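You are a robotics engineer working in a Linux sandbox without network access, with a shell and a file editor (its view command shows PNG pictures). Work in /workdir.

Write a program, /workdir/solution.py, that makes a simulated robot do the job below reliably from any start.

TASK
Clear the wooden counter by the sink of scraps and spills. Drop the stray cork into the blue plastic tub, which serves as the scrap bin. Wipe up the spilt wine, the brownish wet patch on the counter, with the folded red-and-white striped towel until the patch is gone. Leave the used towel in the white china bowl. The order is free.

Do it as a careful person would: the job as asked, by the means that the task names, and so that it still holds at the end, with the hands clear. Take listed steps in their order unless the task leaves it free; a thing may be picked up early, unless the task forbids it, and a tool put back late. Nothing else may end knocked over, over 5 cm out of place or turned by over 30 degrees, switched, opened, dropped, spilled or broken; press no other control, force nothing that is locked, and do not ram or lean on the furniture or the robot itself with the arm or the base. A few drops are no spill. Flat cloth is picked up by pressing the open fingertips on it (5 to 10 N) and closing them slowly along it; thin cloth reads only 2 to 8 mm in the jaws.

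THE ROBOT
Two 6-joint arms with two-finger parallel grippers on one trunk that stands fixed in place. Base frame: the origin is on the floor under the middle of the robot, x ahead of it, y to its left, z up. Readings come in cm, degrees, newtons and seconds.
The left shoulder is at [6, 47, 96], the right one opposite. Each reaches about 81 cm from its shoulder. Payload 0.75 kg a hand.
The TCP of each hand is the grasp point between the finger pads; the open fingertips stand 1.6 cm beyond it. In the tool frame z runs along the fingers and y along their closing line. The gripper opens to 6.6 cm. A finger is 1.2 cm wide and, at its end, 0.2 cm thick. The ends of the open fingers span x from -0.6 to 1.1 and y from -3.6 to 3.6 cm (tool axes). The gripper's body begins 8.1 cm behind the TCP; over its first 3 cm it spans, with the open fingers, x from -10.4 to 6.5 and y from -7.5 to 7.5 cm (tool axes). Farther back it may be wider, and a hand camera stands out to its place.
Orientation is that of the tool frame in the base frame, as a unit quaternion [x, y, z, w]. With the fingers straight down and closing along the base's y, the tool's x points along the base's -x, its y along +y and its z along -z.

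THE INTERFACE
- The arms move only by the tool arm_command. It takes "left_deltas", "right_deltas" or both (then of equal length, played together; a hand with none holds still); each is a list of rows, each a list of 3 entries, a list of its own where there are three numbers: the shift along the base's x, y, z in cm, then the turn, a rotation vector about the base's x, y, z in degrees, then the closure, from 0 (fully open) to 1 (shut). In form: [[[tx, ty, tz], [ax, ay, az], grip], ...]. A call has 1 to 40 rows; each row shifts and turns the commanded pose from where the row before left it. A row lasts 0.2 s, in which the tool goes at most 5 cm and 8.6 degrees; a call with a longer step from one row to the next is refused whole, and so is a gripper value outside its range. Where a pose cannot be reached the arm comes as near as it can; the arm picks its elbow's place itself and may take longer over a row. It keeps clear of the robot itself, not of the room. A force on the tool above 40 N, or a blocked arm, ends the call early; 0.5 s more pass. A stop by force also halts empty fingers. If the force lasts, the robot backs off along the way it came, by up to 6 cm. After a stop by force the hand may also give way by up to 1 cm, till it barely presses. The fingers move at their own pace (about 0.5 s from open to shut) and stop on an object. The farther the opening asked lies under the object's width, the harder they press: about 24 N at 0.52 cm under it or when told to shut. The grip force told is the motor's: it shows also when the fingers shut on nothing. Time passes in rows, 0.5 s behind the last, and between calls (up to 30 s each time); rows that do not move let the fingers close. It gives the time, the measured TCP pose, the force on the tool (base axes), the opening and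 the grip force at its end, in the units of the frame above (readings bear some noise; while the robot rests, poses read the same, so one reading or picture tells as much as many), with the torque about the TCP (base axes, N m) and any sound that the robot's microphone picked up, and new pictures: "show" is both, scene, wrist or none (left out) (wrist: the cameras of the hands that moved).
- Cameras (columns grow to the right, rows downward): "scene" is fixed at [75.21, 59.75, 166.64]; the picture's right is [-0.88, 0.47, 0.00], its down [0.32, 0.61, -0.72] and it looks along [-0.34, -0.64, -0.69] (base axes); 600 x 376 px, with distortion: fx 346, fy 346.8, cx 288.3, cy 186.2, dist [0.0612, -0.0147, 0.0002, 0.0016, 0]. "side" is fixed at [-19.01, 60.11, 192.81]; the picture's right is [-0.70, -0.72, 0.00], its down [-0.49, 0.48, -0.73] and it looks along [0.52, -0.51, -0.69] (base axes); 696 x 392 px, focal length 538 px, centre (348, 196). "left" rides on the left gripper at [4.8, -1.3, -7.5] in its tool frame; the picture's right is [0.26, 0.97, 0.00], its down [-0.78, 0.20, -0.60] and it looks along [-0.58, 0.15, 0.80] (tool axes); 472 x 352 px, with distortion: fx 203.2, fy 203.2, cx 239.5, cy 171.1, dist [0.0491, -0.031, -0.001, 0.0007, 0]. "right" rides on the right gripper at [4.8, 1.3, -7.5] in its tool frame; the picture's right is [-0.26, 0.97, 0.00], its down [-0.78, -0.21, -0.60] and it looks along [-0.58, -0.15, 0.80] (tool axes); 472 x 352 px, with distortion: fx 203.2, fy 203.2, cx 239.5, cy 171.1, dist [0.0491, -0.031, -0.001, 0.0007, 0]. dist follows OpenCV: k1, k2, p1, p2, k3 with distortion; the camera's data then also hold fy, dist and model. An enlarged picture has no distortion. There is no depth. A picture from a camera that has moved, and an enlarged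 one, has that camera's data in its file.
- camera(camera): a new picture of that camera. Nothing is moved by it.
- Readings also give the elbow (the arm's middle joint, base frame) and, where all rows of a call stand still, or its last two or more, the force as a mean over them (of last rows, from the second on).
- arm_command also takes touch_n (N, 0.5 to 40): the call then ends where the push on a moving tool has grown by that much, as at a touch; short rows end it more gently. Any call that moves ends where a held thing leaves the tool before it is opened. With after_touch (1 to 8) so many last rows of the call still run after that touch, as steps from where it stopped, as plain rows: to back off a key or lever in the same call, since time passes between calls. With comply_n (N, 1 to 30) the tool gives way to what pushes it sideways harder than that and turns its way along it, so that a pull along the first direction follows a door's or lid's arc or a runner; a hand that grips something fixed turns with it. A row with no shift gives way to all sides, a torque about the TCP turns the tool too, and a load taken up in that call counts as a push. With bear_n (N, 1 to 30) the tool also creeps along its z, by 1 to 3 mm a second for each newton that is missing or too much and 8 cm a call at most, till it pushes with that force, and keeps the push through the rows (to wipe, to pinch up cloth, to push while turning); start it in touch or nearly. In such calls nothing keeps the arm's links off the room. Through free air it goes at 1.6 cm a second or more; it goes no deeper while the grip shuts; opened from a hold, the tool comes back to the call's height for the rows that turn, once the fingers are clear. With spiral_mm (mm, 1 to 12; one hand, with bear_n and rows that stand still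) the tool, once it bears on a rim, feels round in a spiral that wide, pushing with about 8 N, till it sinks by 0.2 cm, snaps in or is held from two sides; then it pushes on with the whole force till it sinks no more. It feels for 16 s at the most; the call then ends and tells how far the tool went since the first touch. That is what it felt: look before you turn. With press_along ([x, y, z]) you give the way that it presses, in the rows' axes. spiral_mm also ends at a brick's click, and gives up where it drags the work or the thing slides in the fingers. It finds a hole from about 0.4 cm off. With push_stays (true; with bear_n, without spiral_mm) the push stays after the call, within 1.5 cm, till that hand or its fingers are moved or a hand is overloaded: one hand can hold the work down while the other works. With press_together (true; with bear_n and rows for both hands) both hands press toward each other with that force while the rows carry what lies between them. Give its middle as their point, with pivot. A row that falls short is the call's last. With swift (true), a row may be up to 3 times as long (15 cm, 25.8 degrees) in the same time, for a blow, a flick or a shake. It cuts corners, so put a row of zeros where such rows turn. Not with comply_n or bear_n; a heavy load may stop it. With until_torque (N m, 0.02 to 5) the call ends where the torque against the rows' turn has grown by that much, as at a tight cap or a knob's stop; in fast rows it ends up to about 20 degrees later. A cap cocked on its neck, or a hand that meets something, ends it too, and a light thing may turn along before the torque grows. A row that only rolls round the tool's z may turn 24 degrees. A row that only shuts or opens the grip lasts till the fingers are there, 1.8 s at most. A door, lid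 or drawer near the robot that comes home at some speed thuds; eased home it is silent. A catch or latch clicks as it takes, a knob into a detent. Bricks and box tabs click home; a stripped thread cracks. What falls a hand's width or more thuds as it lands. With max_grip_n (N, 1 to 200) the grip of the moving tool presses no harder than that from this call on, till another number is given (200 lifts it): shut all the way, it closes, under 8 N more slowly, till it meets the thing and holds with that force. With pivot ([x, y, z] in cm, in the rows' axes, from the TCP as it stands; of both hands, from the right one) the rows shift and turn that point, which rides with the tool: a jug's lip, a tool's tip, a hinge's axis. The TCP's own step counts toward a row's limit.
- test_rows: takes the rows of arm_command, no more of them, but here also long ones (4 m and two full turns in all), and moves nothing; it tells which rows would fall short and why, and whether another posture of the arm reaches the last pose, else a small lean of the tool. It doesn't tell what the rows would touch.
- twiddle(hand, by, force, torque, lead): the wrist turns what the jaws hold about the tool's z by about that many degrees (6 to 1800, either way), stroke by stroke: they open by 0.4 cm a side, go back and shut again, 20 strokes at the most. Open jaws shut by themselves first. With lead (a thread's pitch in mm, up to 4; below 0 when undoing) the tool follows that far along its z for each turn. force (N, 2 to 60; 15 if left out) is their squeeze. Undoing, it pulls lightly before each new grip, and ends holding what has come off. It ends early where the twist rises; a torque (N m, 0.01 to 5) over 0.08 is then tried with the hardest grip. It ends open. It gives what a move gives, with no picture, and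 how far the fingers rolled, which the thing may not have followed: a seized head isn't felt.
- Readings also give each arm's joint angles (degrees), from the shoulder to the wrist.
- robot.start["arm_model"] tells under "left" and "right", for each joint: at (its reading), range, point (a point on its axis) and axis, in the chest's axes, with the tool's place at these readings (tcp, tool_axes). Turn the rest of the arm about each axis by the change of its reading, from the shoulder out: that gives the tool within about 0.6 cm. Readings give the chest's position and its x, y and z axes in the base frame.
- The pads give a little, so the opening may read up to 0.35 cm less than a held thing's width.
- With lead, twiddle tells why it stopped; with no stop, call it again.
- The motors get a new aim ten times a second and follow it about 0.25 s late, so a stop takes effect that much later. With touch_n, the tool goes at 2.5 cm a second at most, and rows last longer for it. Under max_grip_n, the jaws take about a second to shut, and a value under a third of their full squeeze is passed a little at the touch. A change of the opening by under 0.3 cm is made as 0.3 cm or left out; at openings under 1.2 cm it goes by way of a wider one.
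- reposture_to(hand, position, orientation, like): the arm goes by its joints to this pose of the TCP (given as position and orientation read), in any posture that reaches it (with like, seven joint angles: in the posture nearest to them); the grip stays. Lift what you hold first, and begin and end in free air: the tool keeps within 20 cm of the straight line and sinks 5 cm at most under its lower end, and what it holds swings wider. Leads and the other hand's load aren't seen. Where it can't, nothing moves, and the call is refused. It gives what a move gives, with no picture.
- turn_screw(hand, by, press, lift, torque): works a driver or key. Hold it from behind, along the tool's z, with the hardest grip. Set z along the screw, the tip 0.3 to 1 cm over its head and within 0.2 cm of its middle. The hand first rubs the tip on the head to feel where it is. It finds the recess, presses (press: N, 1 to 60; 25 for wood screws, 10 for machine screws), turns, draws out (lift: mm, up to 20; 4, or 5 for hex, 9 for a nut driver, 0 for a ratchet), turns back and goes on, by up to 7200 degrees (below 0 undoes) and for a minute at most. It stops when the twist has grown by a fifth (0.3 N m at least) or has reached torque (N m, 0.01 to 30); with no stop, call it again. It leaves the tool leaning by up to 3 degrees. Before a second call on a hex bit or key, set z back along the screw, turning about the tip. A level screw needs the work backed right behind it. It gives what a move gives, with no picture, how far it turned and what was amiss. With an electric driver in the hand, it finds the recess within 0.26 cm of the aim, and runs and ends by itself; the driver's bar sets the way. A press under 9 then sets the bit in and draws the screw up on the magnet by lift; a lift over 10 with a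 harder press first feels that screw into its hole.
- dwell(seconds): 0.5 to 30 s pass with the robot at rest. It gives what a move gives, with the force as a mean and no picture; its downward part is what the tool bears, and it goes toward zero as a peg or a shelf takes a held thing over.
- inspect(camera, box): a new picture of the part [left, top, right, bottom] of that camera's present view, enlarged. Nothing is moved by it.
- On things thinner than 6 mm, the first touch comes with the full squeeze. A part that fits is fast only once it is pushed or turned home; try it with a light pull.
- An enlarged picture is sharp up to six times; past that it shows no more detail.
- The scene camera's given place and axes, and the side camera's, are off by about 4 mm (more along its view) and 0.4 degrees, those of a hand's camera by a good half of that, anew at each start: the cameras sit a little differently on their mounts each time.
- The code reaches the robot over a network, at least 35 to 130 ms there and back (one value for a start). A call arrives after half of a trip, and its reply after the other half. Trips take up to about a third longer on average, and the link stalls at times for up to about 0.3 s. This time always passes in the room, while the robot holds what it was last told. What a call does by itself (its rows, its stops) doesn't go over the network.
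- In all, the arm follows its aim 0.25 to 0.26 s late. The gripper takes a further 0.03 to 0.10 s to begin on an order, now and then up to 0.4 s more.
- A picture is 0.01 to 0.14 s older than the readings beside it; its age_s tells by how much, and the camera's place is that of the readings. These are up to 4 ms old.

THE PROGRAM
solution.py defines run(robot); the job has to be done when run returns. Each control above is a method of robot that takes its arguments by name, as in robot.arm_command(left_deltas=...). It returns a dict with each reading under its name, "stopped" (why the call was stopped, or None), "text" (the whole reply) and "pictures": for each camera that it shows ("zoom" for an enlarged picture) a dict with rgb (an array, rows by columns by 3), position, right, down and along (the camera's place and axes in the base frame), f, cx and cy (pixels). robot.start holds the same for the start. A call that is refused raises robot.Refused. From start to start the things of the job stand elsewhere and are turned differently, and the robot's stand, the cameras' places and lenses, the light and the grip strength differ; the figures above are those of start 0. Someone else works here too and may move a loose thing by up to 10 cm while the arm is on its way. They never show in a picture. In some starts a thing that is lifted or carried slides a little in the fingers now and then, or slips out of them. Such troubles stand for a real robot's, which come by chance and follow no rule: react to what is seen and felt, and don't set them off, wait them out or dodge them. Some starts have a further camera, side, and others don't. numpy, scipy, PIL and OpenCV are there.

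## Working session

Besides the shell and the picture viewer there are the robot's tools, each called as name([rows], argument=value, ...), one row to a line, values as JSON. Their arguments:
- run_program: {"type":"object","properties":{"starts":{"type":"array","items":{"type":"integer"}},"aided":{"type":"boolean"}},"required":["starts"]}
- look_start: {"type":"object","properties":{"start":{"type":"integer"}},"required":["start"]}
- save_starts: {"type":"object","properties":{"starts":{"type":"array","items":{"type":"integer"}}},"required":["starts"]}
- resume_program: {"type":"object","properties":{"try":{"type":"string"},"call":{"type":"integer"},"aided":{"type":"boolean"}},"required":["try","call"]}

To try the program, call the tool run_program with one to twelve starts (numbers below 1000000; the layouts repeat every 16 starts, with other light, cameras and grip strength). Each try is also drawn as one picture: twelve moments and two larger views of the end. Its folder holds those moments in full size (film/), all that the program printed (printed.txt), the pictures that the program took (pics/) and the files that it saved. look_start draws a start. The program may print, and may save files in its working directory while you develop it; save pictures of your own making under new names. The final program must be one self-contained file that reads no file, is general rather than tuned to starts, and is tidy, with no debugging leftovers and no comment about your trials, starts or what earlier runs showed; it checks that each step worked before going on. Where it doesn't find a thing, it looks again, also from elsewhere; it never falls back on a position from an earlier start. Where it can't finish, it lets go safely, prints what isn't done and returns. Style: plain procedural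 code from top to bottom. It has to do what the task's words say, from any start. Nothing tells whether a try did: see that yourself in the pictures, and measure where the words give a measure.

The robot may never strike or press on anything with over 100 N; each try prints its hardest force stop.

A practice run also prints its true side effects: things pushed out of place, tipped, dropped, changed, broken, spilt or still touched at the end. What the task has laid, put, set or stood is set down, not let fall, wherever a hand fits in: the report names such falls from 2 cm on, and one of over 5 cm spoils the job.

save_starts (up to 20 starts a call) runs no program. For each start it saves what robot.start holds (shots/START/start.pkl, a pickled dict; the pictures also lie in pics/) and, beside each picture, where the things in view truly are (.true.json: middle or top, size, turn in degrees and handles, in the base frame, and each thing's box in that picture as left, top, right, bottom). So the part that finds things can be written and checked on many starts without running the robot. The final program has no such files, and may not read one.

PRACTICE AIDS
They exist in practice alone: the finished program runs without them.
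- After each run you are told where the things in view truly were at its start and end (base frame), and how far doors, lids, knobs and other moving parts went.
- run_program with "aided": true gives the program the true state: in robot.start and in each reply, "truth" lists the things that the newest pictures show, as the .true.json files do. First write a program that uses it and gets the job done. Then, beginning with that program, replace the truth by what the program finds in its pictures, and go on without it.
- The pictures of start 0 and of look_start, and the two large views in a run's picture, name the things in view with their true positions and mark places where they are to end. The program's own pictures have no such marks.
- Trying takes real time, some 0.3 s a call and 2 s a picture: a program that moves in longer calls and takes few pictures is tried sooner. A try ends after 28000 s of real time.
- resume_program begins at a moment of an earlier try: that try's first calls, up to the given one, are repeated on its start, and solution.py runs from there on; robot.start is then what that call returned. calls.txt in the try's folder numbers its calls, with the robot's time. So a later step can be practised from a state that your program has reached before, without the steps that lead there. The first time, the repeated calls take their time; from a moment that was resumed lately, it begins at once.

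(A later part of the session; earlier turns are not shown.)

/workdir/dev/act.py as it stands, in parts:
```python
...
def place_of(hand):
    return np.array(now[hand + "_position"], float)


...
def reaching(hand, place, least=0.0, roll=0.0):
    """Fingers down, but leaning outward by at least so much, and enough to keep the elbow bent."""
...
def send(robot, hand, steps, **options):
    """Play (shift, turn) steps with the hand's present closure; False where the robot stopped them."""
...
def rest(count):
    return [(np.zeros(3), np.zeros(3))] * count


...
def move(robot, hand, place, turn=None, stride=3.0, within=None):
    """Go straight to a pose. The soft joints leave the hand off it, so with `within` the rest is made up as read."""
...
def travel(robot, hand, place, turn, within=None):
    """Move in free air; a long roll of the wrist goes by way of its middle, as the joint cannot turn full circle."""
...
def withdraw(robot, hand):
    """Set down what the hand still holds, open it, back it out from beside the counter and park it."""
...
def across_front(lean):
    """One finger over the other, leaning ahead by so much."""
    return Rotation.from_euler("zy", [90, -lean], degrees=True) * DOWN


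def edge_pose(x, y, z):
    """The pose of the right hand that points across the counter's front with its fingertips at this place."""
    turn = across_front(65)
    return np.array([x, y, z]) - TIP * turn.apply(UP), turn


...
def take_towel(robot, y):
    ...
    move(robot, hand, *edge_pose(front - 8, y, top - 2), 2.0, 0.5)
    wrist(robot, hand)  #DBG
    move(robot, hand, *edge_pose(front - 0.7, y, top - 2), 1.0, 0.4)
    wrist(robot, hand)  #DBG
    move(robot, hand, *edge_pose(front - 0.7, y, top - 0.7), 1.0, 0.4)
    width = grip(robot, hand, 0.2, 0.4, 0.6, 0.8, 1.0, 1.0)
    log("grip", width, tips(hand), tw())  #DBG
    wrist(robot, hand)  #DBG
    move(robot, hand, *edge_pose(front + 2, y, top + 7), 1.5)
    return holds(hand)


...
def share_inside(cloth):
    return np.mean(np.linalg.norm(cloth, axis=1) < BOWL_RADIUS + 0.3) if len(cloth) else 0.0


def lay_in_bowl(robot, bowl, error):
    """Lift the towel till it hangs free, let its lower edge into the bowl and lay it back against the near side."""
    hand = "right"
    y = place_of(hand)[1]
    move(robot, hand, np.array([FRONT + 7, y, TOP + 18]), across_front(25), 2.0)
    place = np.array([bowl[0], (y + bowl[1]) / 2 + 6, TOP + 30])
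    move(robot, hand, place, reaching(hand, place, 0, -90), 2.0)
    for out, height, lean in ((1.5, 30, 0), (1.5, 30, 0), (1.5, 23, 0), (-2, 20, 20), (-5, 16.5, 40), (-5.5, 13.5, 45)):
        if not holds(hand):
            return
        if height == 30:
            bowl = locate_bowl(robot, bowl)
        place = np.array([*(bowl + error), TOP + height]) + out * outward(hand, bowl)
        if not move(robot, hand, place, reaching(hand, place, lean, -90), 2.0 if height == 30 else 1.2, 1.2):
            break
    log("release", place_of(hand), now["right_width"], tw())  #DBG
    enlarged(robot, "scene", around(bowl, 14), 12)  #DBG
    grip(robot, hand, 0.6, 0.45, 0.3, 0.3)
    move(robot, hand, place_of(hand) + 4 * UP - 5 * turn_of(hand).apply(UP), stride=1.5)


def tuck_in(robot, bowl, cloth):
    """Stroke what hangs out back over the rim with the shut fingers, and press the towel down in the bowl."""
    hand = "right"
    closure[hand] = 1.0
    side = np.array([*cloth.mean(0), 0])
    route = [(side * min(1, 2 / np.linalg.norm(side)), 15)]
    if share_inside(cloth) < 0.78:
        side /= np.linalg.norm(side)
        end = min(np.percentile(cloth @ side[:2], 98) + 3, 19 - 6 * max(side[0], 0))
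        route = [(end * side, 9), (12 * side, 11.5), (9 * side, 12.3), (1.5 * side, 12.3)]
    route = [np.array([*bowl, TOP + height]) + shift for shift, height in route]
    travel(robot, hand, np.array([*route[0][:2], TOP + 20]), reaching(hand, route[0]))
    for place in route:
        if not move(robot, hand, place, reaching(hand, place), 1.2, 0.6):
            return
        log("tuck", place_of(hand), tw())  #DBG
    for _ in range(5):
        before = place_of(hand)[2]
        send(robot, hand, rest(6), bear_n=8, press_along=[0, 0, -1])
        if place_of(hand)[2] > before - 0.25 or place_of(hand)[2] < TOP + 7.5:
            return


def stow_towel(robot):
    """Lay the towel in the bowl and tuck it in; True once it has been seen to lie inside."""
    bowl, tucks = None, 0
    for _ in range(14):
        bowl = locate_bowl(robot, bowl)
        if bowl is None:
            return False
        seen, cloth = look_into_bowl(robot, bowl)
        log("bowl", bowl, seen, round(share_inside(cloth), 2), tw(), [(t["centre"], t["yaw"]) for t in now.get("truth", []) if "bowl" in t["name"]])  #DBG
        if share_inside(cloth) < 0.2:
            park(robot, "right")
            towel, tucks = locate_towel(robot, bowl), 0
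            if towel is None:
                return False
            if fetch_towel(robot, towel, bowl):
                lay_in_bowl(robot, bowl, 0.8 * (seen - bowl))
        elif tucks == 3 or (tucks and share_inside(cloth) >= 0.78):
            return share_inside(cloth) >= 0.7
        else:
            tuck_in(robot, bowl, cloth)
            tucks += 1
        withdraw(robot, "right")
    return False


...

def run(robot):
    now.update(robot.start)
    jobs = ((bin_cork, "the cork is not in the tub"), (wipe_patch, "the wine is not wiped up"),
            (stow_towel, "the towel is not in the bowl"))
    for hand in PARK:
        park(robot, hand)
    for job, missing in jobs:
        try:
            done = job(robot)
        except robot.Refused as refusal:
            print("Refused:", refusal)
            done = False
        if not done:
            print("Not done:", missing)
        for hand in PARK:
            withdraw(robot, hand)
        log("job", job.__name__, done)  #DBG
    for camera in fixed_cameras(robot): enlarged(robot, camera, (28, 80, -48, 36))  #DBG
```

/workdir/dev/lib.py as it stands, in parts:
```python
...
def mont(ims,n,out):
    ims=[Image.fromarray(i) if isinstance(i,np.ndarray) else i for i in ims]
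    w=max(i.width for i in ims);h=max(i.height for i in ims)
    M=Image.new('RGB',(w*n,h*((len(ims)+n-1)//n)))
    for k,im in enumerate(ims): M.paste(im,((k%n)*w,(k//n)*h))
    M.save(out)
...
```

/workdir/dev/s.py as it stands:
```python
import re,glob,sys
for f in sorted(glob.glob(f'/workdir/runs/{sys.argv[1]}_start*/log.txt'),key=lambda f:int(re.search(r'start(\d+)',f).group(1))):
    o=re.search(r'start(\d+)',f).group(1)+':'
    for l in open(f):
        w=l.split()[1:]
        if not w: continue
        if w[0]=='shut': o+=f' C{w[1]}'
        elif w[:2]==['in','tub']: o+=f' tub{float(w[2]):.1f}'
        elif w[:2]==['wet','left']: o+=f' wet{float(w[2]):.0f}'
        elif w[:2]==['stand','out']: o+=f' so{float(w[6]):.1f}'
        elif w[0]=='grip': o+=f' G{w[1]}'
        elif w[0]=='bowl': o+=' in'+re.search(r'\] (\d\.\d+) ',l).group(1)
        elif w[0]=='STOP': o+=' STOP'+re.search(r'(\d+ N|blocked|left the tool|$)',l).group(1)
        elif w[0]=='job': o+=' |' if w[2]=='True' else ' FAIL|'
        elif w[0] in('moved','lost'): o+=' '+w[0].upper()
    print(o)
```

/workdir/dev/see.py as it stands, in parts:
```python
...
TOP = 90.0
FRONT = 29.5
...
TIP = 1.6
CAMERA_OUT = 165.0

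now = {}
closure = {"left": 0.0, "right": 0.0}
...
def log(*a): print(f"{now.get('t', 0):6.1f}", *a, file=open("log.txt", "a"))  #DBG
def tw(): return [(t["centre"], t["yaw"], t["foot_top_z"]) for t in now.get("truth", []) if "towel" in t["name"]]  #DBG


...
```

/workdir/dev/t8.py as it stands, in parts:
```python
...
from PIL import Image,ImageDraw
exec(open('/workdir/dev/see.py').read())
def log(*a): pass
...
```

run_program(starts=[6,10,8,12,15,30,0,3,2,9,1,4], aided=true)

```text
start 6: the program ran to its end; ended at 363 s after 260 calls; force stops 0; side effects: none; picture: runs/025_start6/film.png
truly, at the start (base frame, cm): cork middle [41.0, 24.3, 91.3], turned -104.0 degrees; food tub middle [68.9, 12.3, 94.0], turned -137.0 degrees; folded tea towel middle [44.5, -7.2, 90.8], turned 123.0 degrees; china bowl middle [42.0, -30.0, 94.3], turned -90.0 degrees; bagged parcel middle [63.4, -43.3, 98.0], turned -90.0 degrees
truly, at the end (base frame, cm): cork middle [41.0, 24.3, 91.3], turned -104.0 degrees; food tub middle [68.9, 12.3, 94.0], turned -137.0 degrees; folded tea towel middle [40.6, -30.9, 95.9], turned 107.0 degrees; china bowl middle [41.7, -30.1, 94.3], turned -84.0 degrees

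start 10: the program ran to its end; ended at 130 s after 94 calls; force stops 0; side effects: clean towel on the floor; clean towel was laid on the spill, not wiped over it; picture: runs/025_start10/film.png
truly, at the start (base frame, cm): cork middle [55.9, 23.9, 91.3], turned -88.0 degrees; food tub middle [67.7, 8.6, 94.0], turned -154.0 degrees; folded tea towel middle [39.7, -6.3, 90.8], turned -57.0 degrees; china bowl middle [40.0, -32.9, 94.3], turned -90.0 degrees
truly, at the end (base frame, cm): cork middle [55.9, 23.9, 91.3], turned -88.0 degrees; food tub middle [67.7, 8.6, 94.0], turned -154.0 degrees; folded tea towel middle [24.7, 3.0, 2.9], turned -82.0 degrees; china bowl middle [45.0, -25.9, 94.3], turned -90.0 degrees

start 8: the program ran to its end; ended at 266 s after 187 calls; force stops 0; side effects: none; picture: runs/025_start8/film.png
truly, at the start (base frame, cm): cork middle [38.3, 23.4, 91.3], turned 162.0 degrees; food tub middle [74.7, 18.6, 94.0], turned 133.0 degrees; folded tea towel middle [41.0, -12.2, 90.8], turned 79.0 degrees; china bowl middle [39.1, -35.0, 94.3], turned -90.0 degrees; bagged parcel middle [60.5, -48.3, 98.0], turned -90.0 degrees
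truly, at the end (base frame, cm): cork middle [38.3, 23.4, 91.3], turned 162.0 degrees; food tub middle [74.7, 18.6, 94.0], turned 133.0 degrees; folded tea towel middle [37.5, -35.7, 96.5], turned -158.0 degrees; china bowl middle [39.1, -35.0, 94.3], turned -90.0 degrees

start 12: the program ran to its end; ended at 216 s after 161 calls; force stops 0; side effects: none; picture: runs/025_start12/film.png
truly, at the start (base frame, cm): cork middle [51.5, 33.9, 91.3], turned -67.0 degrees; food tub middle [73.7, 26.1, 94.0], turned -166.0 degrees; folded tea towel middle [43.4, 2.2, 90.8], turned -69.0 degrees; china bowl middle [41.6, -25.0, 94.3], turned -90.0 degrees; bagged parcel middle [63.0, -38.3, 98.0], turned -90.0 degrees
truly, at the end (base frame, cm): cork middle [51.5, 33.9, 91.3], turned -67.0 degrees; food tub middle [73.7, 26.1, 94.0], turned -166.0 degrees; folded tea towel middle [38.3, -25.8, 96.6], turned 91.0 degrees; china bowl middle [41.6, -25.0, 94.3], turned -90.0 degrees

start 15: the program ran to its end; ended at 237 s after 177 calls; force stops 0; side effects: none; picture: runs/025_start15/film.png
truly, at the start (base frame, cm): cork middle [36.5, 26.7, 91.3], turned 4.0 degrees; food tub middle [71.6, 21.7, 94.0], turned 95.0 degrees; folded tea towel middle [38.2, -2.5, 90.8], turned 130.0 degrees; china bowl middle [42.9, -30.0, 94.3], turned -90.0 degrees; bagged parcel middle [64.3, -43.3, 98.0], turned -90.0 degrees
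truly, at the end (base frame, cm): cork middle [36.5, 26.7, 91.3], turned 4.0 degrees; food tub middle [71.6, 21.7, 94.0], turned 95.0 degrees; folded tea towel middle [43.2, -29.8, 95.8], turned -19.0 degrees; china bowl middle [42.8, -30.0, 94.3], turned -92.0 degrees

start 30: the program ran to its end; ended at 148 s after 103 calls; force stops 0; side effects: none; picture: runs/025_start30/film.png
truly, at the start (base frame, cm): cork middle [44.7, 14.8, 91.3], turned -129.0 degrees; food tub middle [68.8, 15.7, 94.0], turned -22.0 degrees; folded tea towel middle [39.4, -14.9, 90.8], turned -91.0 degrees; china bowl middle [40.0, -36.1, 94.3], turned -90.0 degrees
truly, at the end (base frame, cm): cork middle [44.7, 14.8, 91.3], turned -129.0 degrees; food tub middle [68.8, 15.7, 94.0], turned -22.0 degrees; folded tea towel middle [38.1, -36.6, 96.2], turned -84.0 degrees; china bowl middle [40.0, -36.1, 94.3], turned -90.0 degrees

start 0: the program ran to its end; ended at 139 s after 98 calls; force stops 0; side effects: none; picture: runs/025_start0/film.png
truly, at the start (base frame, cm): cork middle [55.1, 32.9, 91.3], turned -58.0 degrees; food tub middle [74.5, 21.7, 94.0], turned -111.0 degrees; folded tea towel middle [40.7, 1.2, 90.8], turned -33.0 degrees; china bowl middle [43.7, -25.0, 94.3], turned -90.0 degrees; bagged parcel middle [65.1, -38.3, 98.0], turned -90.0 degrees
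truly, at the end (base frame, cm): cork middle [55.1, 32.9, 91.3], turned -58.0 degrees; food tub middle [74.5, 21.7, 94.0], turned -111.0 degrees; folded tea towel middle [44.2, -26.8, 96.4], turned 19.0 degrees; china bowl middle [43.7, -25.0, 94.3], turned -90.0 degrees

start 3: the program ran to its end; ended at 159 s after 110 calls; force stops 0; side effects: clean towel was laid on the spill, not wiped over it; picture: runs/025_start3/film.png
truly, at the start (base frame, cm): cork middle [41.6, 13.6, 91.3], turned -131.0 degrees; food tub middle [69.5, 15.7, 94.0], turned -16.0 degrees; folded tea towel middle [43.1, -8.5, 90.8], turned 93.0 degrees; china bowl middle [40.0, -36.8, 94.3], turned -90.0 degrees
truly, at the end (base frame, cm): cork middle [41.6, 13.6, 91.3], turned -131.0 degrees; food tub middle [69.5, 15.7, 94.0], turned -16.0 degrees; folded tea towel middle [40.6, -39.0, 95.6], turned 108.0 degrees; china bowl middle [40.0, -36.8, 94.3], turned -90.0 degrees

start 2: the program ran to its end; ended at 182 s after 138 calls; force stops 0; side effects: clean towel was laid on the spill, not wiped over it; picture: runs/025_start2/film.png
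truly, at the start (base frame, cm): cork middle [48.6, 29.1, 91.3], turned 110.0 degrees; food tub middle [74.4, 20.4, 94.0], turned 1.0 degrees; folded tea towel middle [37.1, 0.9, 90.8], turned -90.0 degrees; china bowl middle [42.5, -25.0, 94.3], turned -90.0 degrees; bagged parcel middle [63.9, -38.3, 98.0], turned -90.0 degrees
truly, at the end (base frame, cm): cork middle [48.6, 29.1, 91.3], turned 110.0 degrees; food tub middle [74.4, 20.4, 94.0], turned 1.0 degrees; folded tea towel middle [48.1, -22.5, 97.6], turned -69.0 degrees; china bowl middle [42.3, -25.0, 94.3], turned -90.0 degrees

start 9: the program ran to its end; ended at 164 s after 112 calls; force stops 0; side effects: none; picture: runs/025_start9/film.png
truly, at the start (base frame, cm): cork middle [51.3, 18.2, 91.3], turned 65.0 degrees; food tub middle [66.2, 20.3, 94.0], turned -26.0 degrees; folded tea towel middle [40.2, -14.4, 90.8], turned 90.0 degrees; china bowl middle [40.0, -38.5, 94.3], turned -90.0 degrees
truly, at the end (base frame, cm): cork middle [51.3, 18.2, 91.3], turned 65.0 degrees; food tub middle [66.2, 20.3, 94.0], turned -26.0 degrees; folded tea towel middle [39.9, -35.9, 95.3], turned 97.0 degrees; china bowl middle [40.0, -38.5, 94.3], turned -89.0 degrees

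start 1: the program ran to its end; ended at 181 s after 138 calls; force stops 0; side effects: clean towel was laid on the spill, not wiped over it; picture: runs/025_start1/film.png
truly, at the start (base frame, cm): cork middle [43.0, 13.6, 91.3], turned 167.0 degrees; food tub middle [73.5, 24.6, 94.0], turned 67.0 degrees; folded tea towel middle [38.6, -4.9, 90.8], turned -36.0 degrees; china bowl middle [40.0, -28.4, 94.3], turned -90.0 degrees; bagged parcel middle [61.4, -41.7, 98.0], turned -90.0 degrees
truly, at the end (base frame, cm): cork middle [43.0, 13.6, 91.3], turned 167.0 degrees; food tub middle [73.5, 24.6, 94.0], turned 67.0 degrees; folded tea towel middle [38.6, -27.5, 95.3], turned 0.0 degrees; china bowl middle [40.4, -28.0, 94.3], turned -92.0 degrees

start 4: the program ran to its end; ended at 135 s after 98 calls; force stops 0; side effects: clean towel was laid on the spill, not wiped over it; picture: runs/025_start4/film.png
truly, at the start (base frame, cm): cork middle [40.5, 18.3, 91.3], turned 179.0 degrees; food tub middle [70.6, 11.2, 94.0], turned 149.0 degrees; folded tea towel middle [39.3, -7.7, 90.8], turned -95.0 degrees; china bowl middle [41.2, -35.0, 94.3], turned -90.0 degrees
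truly, at the end (base frame, cm): cork middle [40.5, 18.3, 91.3], turned 179.0 degrees; food tub middle [70.6, 11.2, 94.0], turned 149.0 degrees; folded tea towel middle [39.9, -36.1, 96.1], turned -116.0 degrees; china bowl middle [40.7, -35.4, 94.3], turned -98.0 degrees
```

```bash
cd /workdir && python3 dev/s.py 025; grep -h " edge " runs/025*/log.txt | cut -c13- | tr '\n' '|'; echo; grep -E "lost|bowl|grip|towel|release" runs/025_start10/log.txt | cut -c1-160; echo; grep -hE "lost" runs/025_start{6,8,12,15,30}/log.txt | cut -c1-160; echo; grep -E "bowl|tuck|release" runs/025_start2/log.txt | cut -c1-130
python3 - <<'EOF'
import sys,glob; sys.path.insert(0,'/workdir/dev')
from lib import *
ims=[]
def add(f,s):
    im=Image.open(f).convert('RGB'); im.thumbnail((320,240)); ImageDraw.Draw(im).text((3,3),f'{s} {f[-13:-4]}',fill=(255,255,0)); ims.append(im)
r=sorted(glob.glob('/workdir/runs/025_start2/pics/*_right.png'))
add(r[2],2)
for f in r[-4:]: add(f,2)
for s in (6,8,12,15):
    r=sorted(glob.glob(f'/workdir/runs/025_start{s}/pics/*_right.png'))
    add(r[8],s)
add(sorted(glob.glob('/workdir/runs/025_start2/pics/*_zoom.png'))[-1],2)
mont(ims,5,'/workdir/dev/m1.png')
EOF
```

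```text
0: in0.0 so5.7 so-0.0 G1.73 in0.61 in0.96 |
1: in0.0 so3.7 so-0.2 G1.72 in0.47 in0.5 in0.52 in1.0 |
2: in0.0 so3.8 so-0.3 G1.85 in0.64 in0.7 in0.68 in0.68 FAIL|
3: in0.0 so9.2 so1.0 so0.4 G1.81 in0.55 in0.88 |
4: in0.0 so5.9 so0.4 G1.73 in0.31 in1.0 |
6: in0.0 so9.6 so0.8 so0.1 G1.7 LOST in0.0 so4.7 so-0.2 G0.0 in0.0 in0.0 so5.4 so0.2 G1.7 in1.0 in1.0 |
8: in0.0 in0.0 so6.9 so-0.3 G1.83 LOST in0.04 in0.0 so5.4 so0.1 G1.91 in0.99 in1.0 |
9: in0.0 in0.0 so7.2 so0.6 G1.73 in0.91 in0.96 |
10: in0.0 so4.7 so0.6 G2.13 LOST in0.0 FAIL|
12: in0.0 so9.1 so0.7 so0.2 G1.71 LOST in0.0 so7.3 so-0.4 G1.79 in0.99 in0.99 |
15: in0.0 so2.9 so0.3 G1.72 LOST in0.0 in0.0 so7.3 so0.6 so0.4 G1.75 in0.83 in0.98 |
30: in0.0 in0.0 so8.1 so0.4 G1.72 LOST in1.0 in1.0 |
333 0.029 29.5 0.92|281 0.031 29.4 0.87|312 -0.052 29.6 0.87|325 0.0 28.5 0.81|351 -0.006 28.4 0.81|204 0.077 29.3 0.72|331 0.074 29.2 0.7|183 0.0 29.2 0.84|325 0.05 29.3 0.9|354 -0.009 29.2 0.99|315 0.0 29.8 0.7|340 0.033 29.3 0.76|303 0.038 29.3 0.86|344 0.034 29.3 0.87|327 -0.022 27.9 0.84|309 -0.021 27.9 0.84|303 0.016 28.4 0.92|
  10.8 bowl [ 38.2 -32.5] [ 40.8 -34.2] 0.0 [([39.7, -6.3, 90.8], -57.0, [89.9, 91.7])] [([40.0, -32.9, 94.3], -90.0)]
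  13.2 towel (array([38.7, -5.6]), 261) [([39.7, -6.3, 90.8], -57.0, [89.9, 91.7])]
  68.3 grip 2.13 [28.8 -5.6 92.4] [([35.8, -6.0, 91.6], -56.0, [89.7, 93.6])]
  74.3 lost [ 36.5  -5.1 109.5] [([25.4, 2.4, 3.8], -87.0, [-1.8, 9.4])]
  83.7 bowl [ 43.2 -25.5] [ 45.8 -27. ] 0.0 [([24.8, 3.0, 2.9], -82.0, [-2.0, 7.8])] [([45.0, -25.9, 94.3], -90.0)]
 130.2 towel None [([24.7, 3.0, 2.9], -82.0, [-2.0, 7.8])]

  95.0 lost [ 36.6  -6.7 109.5] [([37.5, -5.7, 93.1], 83.0, [88.4, 97.8])]
 110.2 lost [ 39.9 -13.5 118.9] [([41.7, -16.7, 90.8], 124.0, [89.9, 91.7])]
 100.0 lost [ 42.1  -2.8 118.1] [([41.0, -3.5, 90.8], -10.0, [89.9, 91.7])]
  73.3 lost [ 42.5  -8.8 119.1] [([38.4, -11.3, 90.8], 167.0, [89.9, 91.7])]
 114.9 lost [ 40.7 -36.4 120.4] [([38.1, -36.8, 96.1], -84.0, [89.1, 103.2])]

  10.6 bowl [ 42.  -25.8] [ 42.5 -24.5] 0.0 [([37.1, 0.9, 90.8], -90.0, [89.9, 91.7])] [([42.5, -25.0, 94.3], -90.0)]
  85.3 release [ 43.9 -26.2 103.6] 1.81 [([49.7, -22.3, 98.1], -61.0, [92.3, 104.0])]
  96.7 bowl [ 42.  -25.8] [ 42.2 -24.8] 0.64 [([50.2, -22.3, 97.3], -61.0, [92.9, 101.7])] [([42.5, -25.0, 94.3], -90.0)]
 101.6 tuck [ 54.8 -21.9  99.4] [([49.1, -22.4, 97.1], -65.0, [91.7, 102.5])]
 103.7 tuck [ 53.3 -22.4 101.4] [([49.1, -22.4, 97.5], -69.0, [93.3, 101.8])]
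 105.7 tuck [ 50.7 -23.  102.2] [([48.6, -22.7, 97.5], -68.0, [93.2, 101.8])]
 108.4 tuck [ 43.3 -25.3 102.6] [([48.6, -22.7, 97.5], -68.0, [93.2, 101.8])]
 125.8 bowl [ 42.  -25.8] [ 42.  -24.5] 0.7 [([48.7, -22.6, 97.5], -67.0, [93.2, 101.7])] [([42.3, -25.0, 94.3], -90.0)]
 130.4 tuck [ 54.7 -21.6  99. ] [([48.7, -22.3, 97.3], -68.0, [92.9, 101.6])]
 132.2 tuck [ 53.1 -21.8 101.4] [([48.8, -22.3, 97.3], -68.0, [93.0, 101.6])]
 133.9 tuck [ 50.6 -22.7 102.4] [([48.2, -22.7, 97.4], -68.0, [93.3, 101.6])]
 136.5 tuck [ 43.4 -25.  102.5] [([48.2, -22.7, 97.4], -68.0, [93.3, 101.6])]
 154.1 bowl [ 42.  -25.8] [ 41.8 -24.5] 0.68 [([48.2, -22.6, 97.5], -68.0, [93.3, 101.6])] [([42.3, -25.0, 94.3], -90.0)]
 158.8 tuck [ 54.5 -21.1  99. ] [([48.5, -22.3, 97.4], -69.0, [93.1, 101.7])]
 160.5 tuck [ 53.2 -21.5 101.3] [([48.6, -22.3, 97.3], -69.0, [93.0, 101.6])]
 162.3 tuck [ 50.5 -22.5 102.7] [([48.1, -22.5, 97.6], -69.0, [93.5, 101.7])]
 164.8 tuck [ 43.3 -25.2 102.5] [([48.1, -22.5, 97.6], -69.0, [93.5, 101.7])]
 179.9 bowl [ 42.  -25.8] [ 42.  -24.8] 0.68 [([48.1, -22.5, 97.6], -69.0, [93.5, 101.7])] [([42.3, -25.0, 94.3], -90.0)]
```

View /workdir/dev/m1.png

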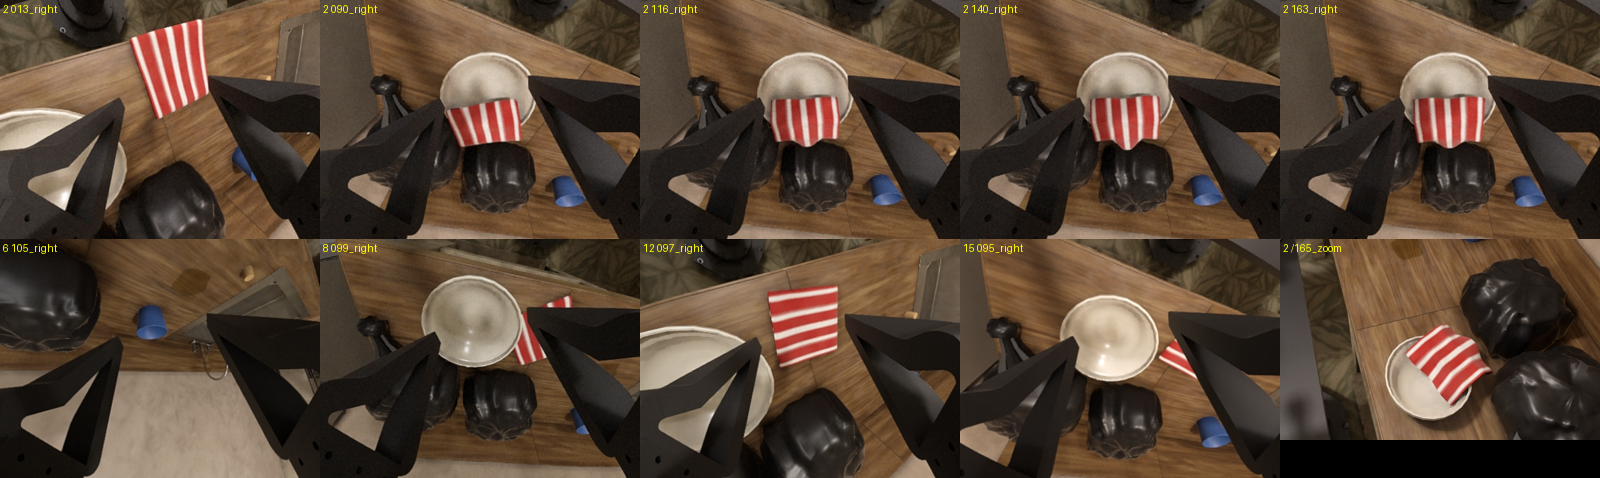

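```bash
cd /workdir && python3 - <<'EOF'
s=open('dev/act.py').read()
s=s.replace('''    move(robot, hand, *edge_pose(front + 2, y, top + 7), 1.5)''','''    move(robot, hand, *edge_pose(front + 3, y, top + 6), 1.5)''')
s=s.replace('''    move(robot, hand, np.array([FRONT + 7, y, TOP + 18]), across_front(25), 2.0)
    place = np.array([bowl[0], (y + bowl[1]) / 2 + 6, TOP + 30])
''','''    move(robot, hand, np.array([FRONT + 11, y, TOP + 16]), across_front(30), 2.0)
    place = np.array([FRONT + 13, (y + bowl[1]) / 2 + 6, TOP + 30])
''')
i=s.index('def tuck_in'); j=s.index('def stow_towel')
s=s[:i]+'''def tuck_in(robot, bowl, cloth):
    """Stroke what hangs out back over the rim with the shut fingers, and press the towel down in the bowl."""
    hand = "right"
    closure[hand] = 1.0
    side = np.array([*cloth.mean(0), 0])
    side /= np.linalg.norm(side)
    inner, outer = np.percentile(cloth @ side[:2], [3, 98])
    route = [(np.clip(inner + 3, 1.5, 5), 15)]
    if share_inside(cloth) < TUCKED:
        route = [(min(outer + 3, 19 - 6 * max(side[0], 0)), 9), (12, 11.5), (9, 12.3), (route[0][0], 12.3)]
    route = [np.array([*bowl, TOP + height]) + out * side for out, height in route]
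    travel(robot, hand, np.array([*route[0][:2], TOP + 20]), reaching(hand, route[0]))
    for place in route:
        if not move(robot, hand, place, reaching(hand, place), 1.2, 0.6):
            return
        log("tuck", place_of(hand), tw())  #DBG
    for _ in range(5):
        before = place_of(hand)[2]
        send(robot, hand, rest(6), bear_n=8, press_along=[0, 0, -1])
        if place_of(hand)[2] > before - 0.25 or place_of(hand)[2] < TOP + 7.5:
            break
    log("tuck", place_of(hand), tw())  #DBG
    if inner > -1:
        send(robot, hand, [(-0.5 * side, np.zeros(3))] * 10, bear_n=5, press_along=[0, 0, -1])
        log("tuck", place_of(hand), tw())  #DBG


'''+s[j:]
s=s.replace("share_inside(cloth) >= 0.78","share_inside(cloth) >= TUCKED")
open('dev/act.py','w').write(s)
t=open('dev/see.py').read()
t=t.replace("CAMERA_OUT = 165.0\n","CAMERA_OUT = 165.0\nTUCKED = 0.78\n")
open('dev/see.py','w').write(t)
open('dev/r5.py','w').write('''

def run(robot):
    now.update(robot.start)
    robot.start["pictures"] = robot.camera(camera="scene")["pictures"]
    log("job", "stow", stow_towel(robot))
    withdraw(robot, "right")
''')
EOF
cat dev/see.py dev/act.py dev/r5.py > solution.py; for s in 2 1 4; do grep -m2 " bowl " runs/025_start$s/log.txt | tail -1 | cut -c1-8; done; awk '$2>92 && $2<97' runs/025_start2/calls.txt | tr '\n' ';'; for s in 1 4; do t=$(grep -m2 " bowl " runs/025_start$s/log.txt | tail -1 | awk '{print $1}'); awk -v t=$t '$2>t-5 && $2<t+0.5' runs/025_start$s/calls.txt | tr '\n' ';'; echo; done
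```

```text
  96.7 b
  97.0 b
 100.4 b
71 93.3 s arm_command;72 94.3 s arm_command;73 96.7 s arm_command;74 96.8 s camera;70 92.6 s arm_command;71 92.7 s inspect;72 93.7 s arm_command;73 94.6 s arm_command;74 97.0 s arm_command;75 97.0 s camera;
69 95.7 s arm_command;70 95.8 s inspect;71 96.8 s arm_command;72 97.8 s arm_command;73 100.4 s arm_command;74 100.5 s camera;
```

```bash
cd /workdir && ls && ls dev && wc -l dev/see.py dev/act.py dev/r5.py && cat dev/see.py
```

```text
dev
pics
runs
shots
solution.py
start0
act.py
act_v1.py
base.py
e1.py
e10.py
e11.py
e12.py
e13.py
e2.py
e3.py
e4.py
e5.py
e6.py
e7.py
e8.py
e9.py
lib.py
m1.png
m2.png
mont.py
pm.py
r1.py
r2.py
r3.py
r4.py
r5.py
s.py
see.py
summ.py
t1.py
t2.py
t3.py
t4.py
t5.py
t6.py
t7.py
t8.py
  231 dev/see.py
  567 dev/act.py
    7 dev/r5.py
  805 total
import cv2
import numpy as np
from scipy import ndimage, stats
from scipy.spatial.transform import Rotation

# Lengths are in cm, angles in degrees, places in the base frame. An area is (x0, x1, y0, y1).
TOP = 90.0
FRONT = 29.5
COUNTER = (26.0, 82.0, -54.0, 44.0)
BACK = (56.0, 86.0, -2.0, 36.0)
BOWL_SIDE = (23.0, 60.0, -52.0, 20.0)
SINK_SIDE = (27.0, 72.0, -16.0, 42.0)
CORK_HEIGHT = 2.6
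TUB = ((0.0, 4.3), (8.0, 5.4))
BOWL_RADIUS, BOWL_HEIGHT = 9.4, 8.5
TOWEL_SIDE, TOWEL_THICK = 16.1, 1.7
SHOULDER = {"left": np.array([6.0, 47.0, 96.0]), "right": np.array([6.0, -47.0, 96.0])}
PARK = {"left": np.array([3.0, 26.0, 104.0]), "right": np.array([3.0, -26.0, 104.0])}
DOWN = Rotation.from_quat([0, 1, 0, 0])
UP = np.array([0.0, 0.0, 1.0])
TIP = 1.6
CAMERA_OUT = 165.0
TUCKED = 0.78

now = {}
closure = {"left": 0.0, "right": 0.0}
np.set_printoptions(precision=1, suppress=True, linewidth=200)  #DBG
def log(*a): print(f"{now.get('t', 0):6.1f}", *a, file=open("log.txt", "a"))  #DBG
def tw(): return [(t["centre"], t["yaw"], t["foot_top_z"]) for t in now.get("truth", []) if "towel" in t["name"]]  #DBG


# ---------------------------------------------------------------- pictures

def project(pic, points):
    """Pixel coordinates of points in the base frame."""
    d = np.asarray(points, float) - pic["position"]
    depth = np.maximum(d @ pic["along"], 1e-3)
    x = np.clip(d @ pic["right"] / depth, -1.8, 1.8)
    y = np.clip(d @ pic["down"] / depth, -1.4, 1.4)
    if pic.get("dist") is not None:
        k1, k2, p1, p2, k3 = pic["dist"]
        r2 = np.minimum(x * x + y * y, 2.5)
        gain = 1 + k1 * r2 + k2 * r2 ** 2 + k3 * r2 ** 3
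        x, y = (x * gain + 2 * p1 * x * y + p2 * (r2 + 2 * x * x),
                y * gain + p1 * (r2 + 2 * y * y) + 2 * p2 * x * y)
    return np.stack([pic["cx"] + pic["f"] * x - 0.5, pic["cy"] + pic.get("fy", pic["f"]) * y - 0.5], -1)


def top_view(pic, z, area, cell):
    """The picture laid onto the level plane z: its red, green and blue, and each cell's (x, y). Unseen cells are 0."""
    xy = np.stack(np.meshgrid(np.arange(area[0], area[1], cell), np.arange(area[2], area[3], cell), indexing="ij"), -1)
    uv = project(pic, np.dstack([xy, np.full(xy.shape[:2], z)])).astype(np.float32)
    smooth = cv2.GaussianBlur(pic["rgb"].astype(np.float32), (0, 0), 0.8) + 1
    view = cv2.remap(smooth, uv[..., 0], uv[..., 1], cv2.INTER_LINEAR)
    height, width = smooth.shape[:2]
    view[(uv[..., 0] < 0) | (uv[..., 1] < 0) | (uv[..., 0] > width - 1) | (uv[..., 1] > height - 1)] = 0
    return view[..., 0], view[..., 1], view[..., 2], xy


def around(place, reach):
    return place[0] - reach, place[0] + reach, place[1] - reach, place[1] + reach


def disc(radius):
    n = int(np.ceil(radius))
    return (np.hypot(*np.mgrid[-n:n + 1, -n:n + 1]) <= radius).astype(np.uint8)


def disc_mean(image, radius):
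    kernel = disc(radius).astype(np.float32)
    return cv2.filter2D(image.astype(np.float32), -1, kernel / kernel.sum(), borderType=cv2.BORDER_REPLICATE)


def ring(image, radius, count):
    """The image's values at count points on a circle round every cell."""
    return np.stack([ndimage.shift(image, (radius * np.cos(a), radius * np.sin(a)), order=0, mode="nearest")
                     for a in np.linspace(0, 2 * np.pi, count, endpoint=False)])


def largest(mask):
    labels, count = ndimage.label(mask)
    return labels == 1 + np.argmax(np.bincount(labels.ravel())[1:]) if count else labels > 0


def is_red(r, g, b):
    return (r - g > 0.45 * r + 4) & (g - b < 0.2 * (r - b))


def is_wood(r, g, b):
    return (g - b > 0.25 * (r - b)) & (g - b < 0.88 * (r - b)) & (r - b > 0.1 * r + 4)


def is_blue(r, g, b):
    return b - r > 0.17 * (b + r) + 3


def fit_outline(pic, score, shape, place, free_height=False):
    """Shift an upright round thing until its outline gathers the most score; gives the middle of its foot."""
    turn = np.linspace(0, 2 * np.pi, 28, endpoint=False)
    model = np.concatenate([np.c_[r * np.cos(turn), r * np.sin(turn), np.full(len(turn), z)] for z, r in shape])
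    score = score.astype(np.float32)

    def gathered(p):
        hull = cv2.convexHull(np.round(project(pic, model + p) * 16).astype(np.int32))
        mask = cv2.fillConvexPoly(np.zeros(score.shape, np.uint8), hull, 255, cv2.LINE_AA, 4)
        return float(np.vdot(score, mask.astype(np.float32)))

    place = np.array(place, float)
    sight = place - pic["position"]
    ways = [np.array([1.0, 0, 0]), np.array([0, 1.0, 0])] + ([sight / np.linalg.norm(sight)] if free_height else [])
    best = gathered(place)
    for step in (0.8, 0.4, 0.2, 0.1):
        for _ in range(8):
            value, trial = max(((gathered(p), p) for p in (place + s * step * w for w in ways for s in (1, -1))),
                               key=lambda pair: pair[0])
            if value <= best:
                break
            best, place = value, trial
    return place


# ---------------------------------------------------------------- finding things

def find_towel(pic, area=COUNTER, z=TOP + TOWEL_THICK / 2):
    """The striped towel: its middle, its outline and its cells, all as (x, y) at the height z."""
    cell = 0.15
    r, g, b, xy = top_view(pic, z, area, cell)
    red = cv2.morphologyEx(is_red(r, g, b).astype(np.uint8), cv2.MORPH_OPEN, disc(2))
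    near = largest(cv2.dilate(red, disc(2.0 / cell)))
    if (red * near).sum() * cell ** 2 < 12:
        return None
    pink = (g - b < 0.27 * (r - b)) & (r - g > 0.2 * r + 4)
    cloth = cv2.morphologyEx((pink & near).astype(np.uint8), cv2.MORPH_OPEN, np.ones((2, 2), np.uint8)) > 0
    outline = cv2.convexHull(xy[cloth].astype(np.float32))[:, 0]
    return {"middle": np.array(cv2.minAreaRect(outline)[0]), "outline": outline, "cells": xy[cloth]}


def find_tub(pic, area=COUNTER, held=None):
    """The middle of the blue tub's foot. From a hand, which hides what lies behind `held`, its height is fitted too."""
    cell = 0.3
    r, g, b, xy = top_view(pic, TOP + 4.5, area, cell)
    blue = largest(cv2.morphologyEx(is_blue(r, g, b).astype(np.uint8), cv2.MORPH_OPEN, disc(0.6 / cell)))
    if blue.sum() * cell ** 2 < 40:
        return None
    r, g, b = cv2.split(cv2.GaussianBlur(pic["rgb"].astype(np.float32), (0, 0), 1.0))
    score = np.where(is_blue(r, g, b), 1.0, np.where(r - b > 0.2 * (r + b) + 3, -1.0, -0.1))
    if held is not None:
        scale = pic["f"] / np.linalg.norm(held - pic["position"])
        cv2.circle(score, [int(v) for v in project(pic, held)], int(2.2 * scale), 0.0, -1)
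    return fit_outline(pic, score, TUB, [*xy[blue].mean(0), TOP], held is not None)


def find_bowl(pic, area=COUNTER):
    """The middle (x, y) of the white bowl's rim: a circle that is paler inside than outside nearly all round."""
    cell = 0.25
    r, g, b, xy = top_view(pic, TOP + BOWL_HEIGHT, area, cell)
    pale = cv2.GaussianBlur(np.log(np.minimum(np.minimum(r, g), b) + 8), (0, 0), 1)
    step = ring(pale, (BOWL_RADIUS - 0.7) / cell, 36) - ring(pale, (BOWL_RADIUS + 0.9) / cell, 36)
    step[ring(r, (BOWL_RADIUS + 1.3) / cell, 36) == 0] = 0
    score = cv2.GaussianBlur(np.clip(step, -0.2, 0.6).mean(0), (0, 0), 1.5)
    best = np.unravel_index(np.argmax(score), score.shape)
    return xy[best] if score[best] > 0.28 else None


def find_cork(pic, area=COUNTER, least=0.2):
    """The middle (x, y) of the cork's top: the cork-sized spot that is most strongly more tan than the wood round it."""
    cell = 0.15
    r, g, b, xy = top_view(pic, TOP + CORK_HEIGHT - 0.2, area, cell)
    wood = is_wood(r, g, b)
    if wood.sum() * cell ** 2 < 20:
        return None
    tan = np.log(np.maximum(r - b, 0) + 10)
    usual = np.median(tan[wood])
    spot = disc_mean(np.where(wood & (r - b > 0.3 * r), tan, usual - 0.3), 1.15 / cell)
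    ground = np.sort(ring(disc_mean(np.where(wood, tan, usual), 0.6 / cell), 2.7 / cell, 12), axis=0)[-5:-1].mean(0)
    score = spot - np.maximum(ground, usual - 0.1)
    score[(xy[..., 0] < FRONT - 1) | (disc_mean(is_red(r, g, b), 1.8 / cell) > 0.1)] = 0
    score[ring(disc_mean(wood, 0.6 / cell), 2.7 / cell, 12).mean(0) < 0.35] = 0
    best = np.unravel_index(np.argmax(score), score.shape)
    peaks = np.argwhere((score == ndimage.maximum_filter(score, int(4 / cell))) & (score > 0.02))  #DBG
    find_cork.all = sorted(((score[tuple(p)], xy[tuple(p)]) for p in peaks), key=lambda pair: -pair[0])[:3]  #DBG
    log("cork", [(round(float(a), 2), q.round(1).tolist()) for a, q in find_cork.all])  #DBG
    return xy[best] if score[best] > least else None


def wetness(pic, area):
    """How much more olive than the wood round it each cell of the counter is, and each cell's (x, y)."""
    cell = 0.2
    r, g, b, xy = top_view(pic, TOP, area, cell)
    r, g, b = (cv2.GaussianBlur(c, (0, 0), 1.3) for c in (r, g, b))
    wood = cv2.erode((is_wood(r, g, b) & (xy[..., 0] > FRONT)).astype(np.uint8), disc(2)) > 0
    if not wood.any():
        return np.zeros(wood.shape), xy
    olive = np.log((g + 3) / (b + 3))
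    coarse = np.where(wood, olive, np.median(olive[wood]))[::5, ::5]
    ground = cv2.resize(ndimage.median_filter(coarse, 21, mode="reflect"), olive.shape[::-1])
    return np.where(wood, olive - ground, 0), xy


def find_patch(pic, area=COUNTER):
    """The wet patch: its cells (x, y) and how strongly it stands out."""
    wet, xy = wetness(pic, area)
    level = disc_mean(np.minimum(wet, 0.5), 15)
    best = np.unravel_index(np.argmax(level), level.shape)
    labels = ndimage.label(cv2.morphologyEx((wet > level[best] / 2).astype(np.uint8), cv2.MORPH_OPEN, disc(3)))[0]
    if level[best] < 0.12 or not labels[best]:
        return None
    return {"cells": xy[labels == labels[best]], "level": level[best]}


def find_flat_towel(pic, area):
    """The towel, but only where as much of it shows as when it lies flat in plain view."""
    towel = find_towel(pic, area)
    return towel if towel and cv2.contourArea(towel["outline"]) > 0.9 * TOWEL_SIDE ** 2 else None


def find_margin(pic, area):
    """How far behind the counter's front the towel begins, in a picture from above."""
    towel = find_towel(pic, area)
    if towel is None:
        return None
    cell, y = 0.1, towel["middle"][1]
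    r, g, b, xy = top_view(pic, TOP, (FRONT - 6, FRONT + 6, y - 18, y + 18), cell)
    rise = ndimage.gaussian_filter(np.clip((r - g) / (r + g + 10), 0, 0.2), (3, 5), order=(1, 0)) / cell
    rise[cv2.dilate((is_red(r, g, b) | (r == 0)).astype(np.uint8), disc(1.2 / cell)) > 0] = 0
    edge = xy[rise.argmax(0), np.arange(rise.shape[1])][rise.max(0) > 0.03]
    if len(edge) * cell < 8:
        return None
    slope, offset = stats.siegelslopes(edge[:, 0], edge[:, 1])
    log("edge", len(edge), round(slope, 3), round(slope * y + offset, 1), (np.abs(edge[:, 0] - slope * edge[:, 1] - offset) < 0.4).mean().round(2))  #DBG
    return np.min(towel["outline"][:, 0] - slope * towel["outline"][:, 1] - offset)
```

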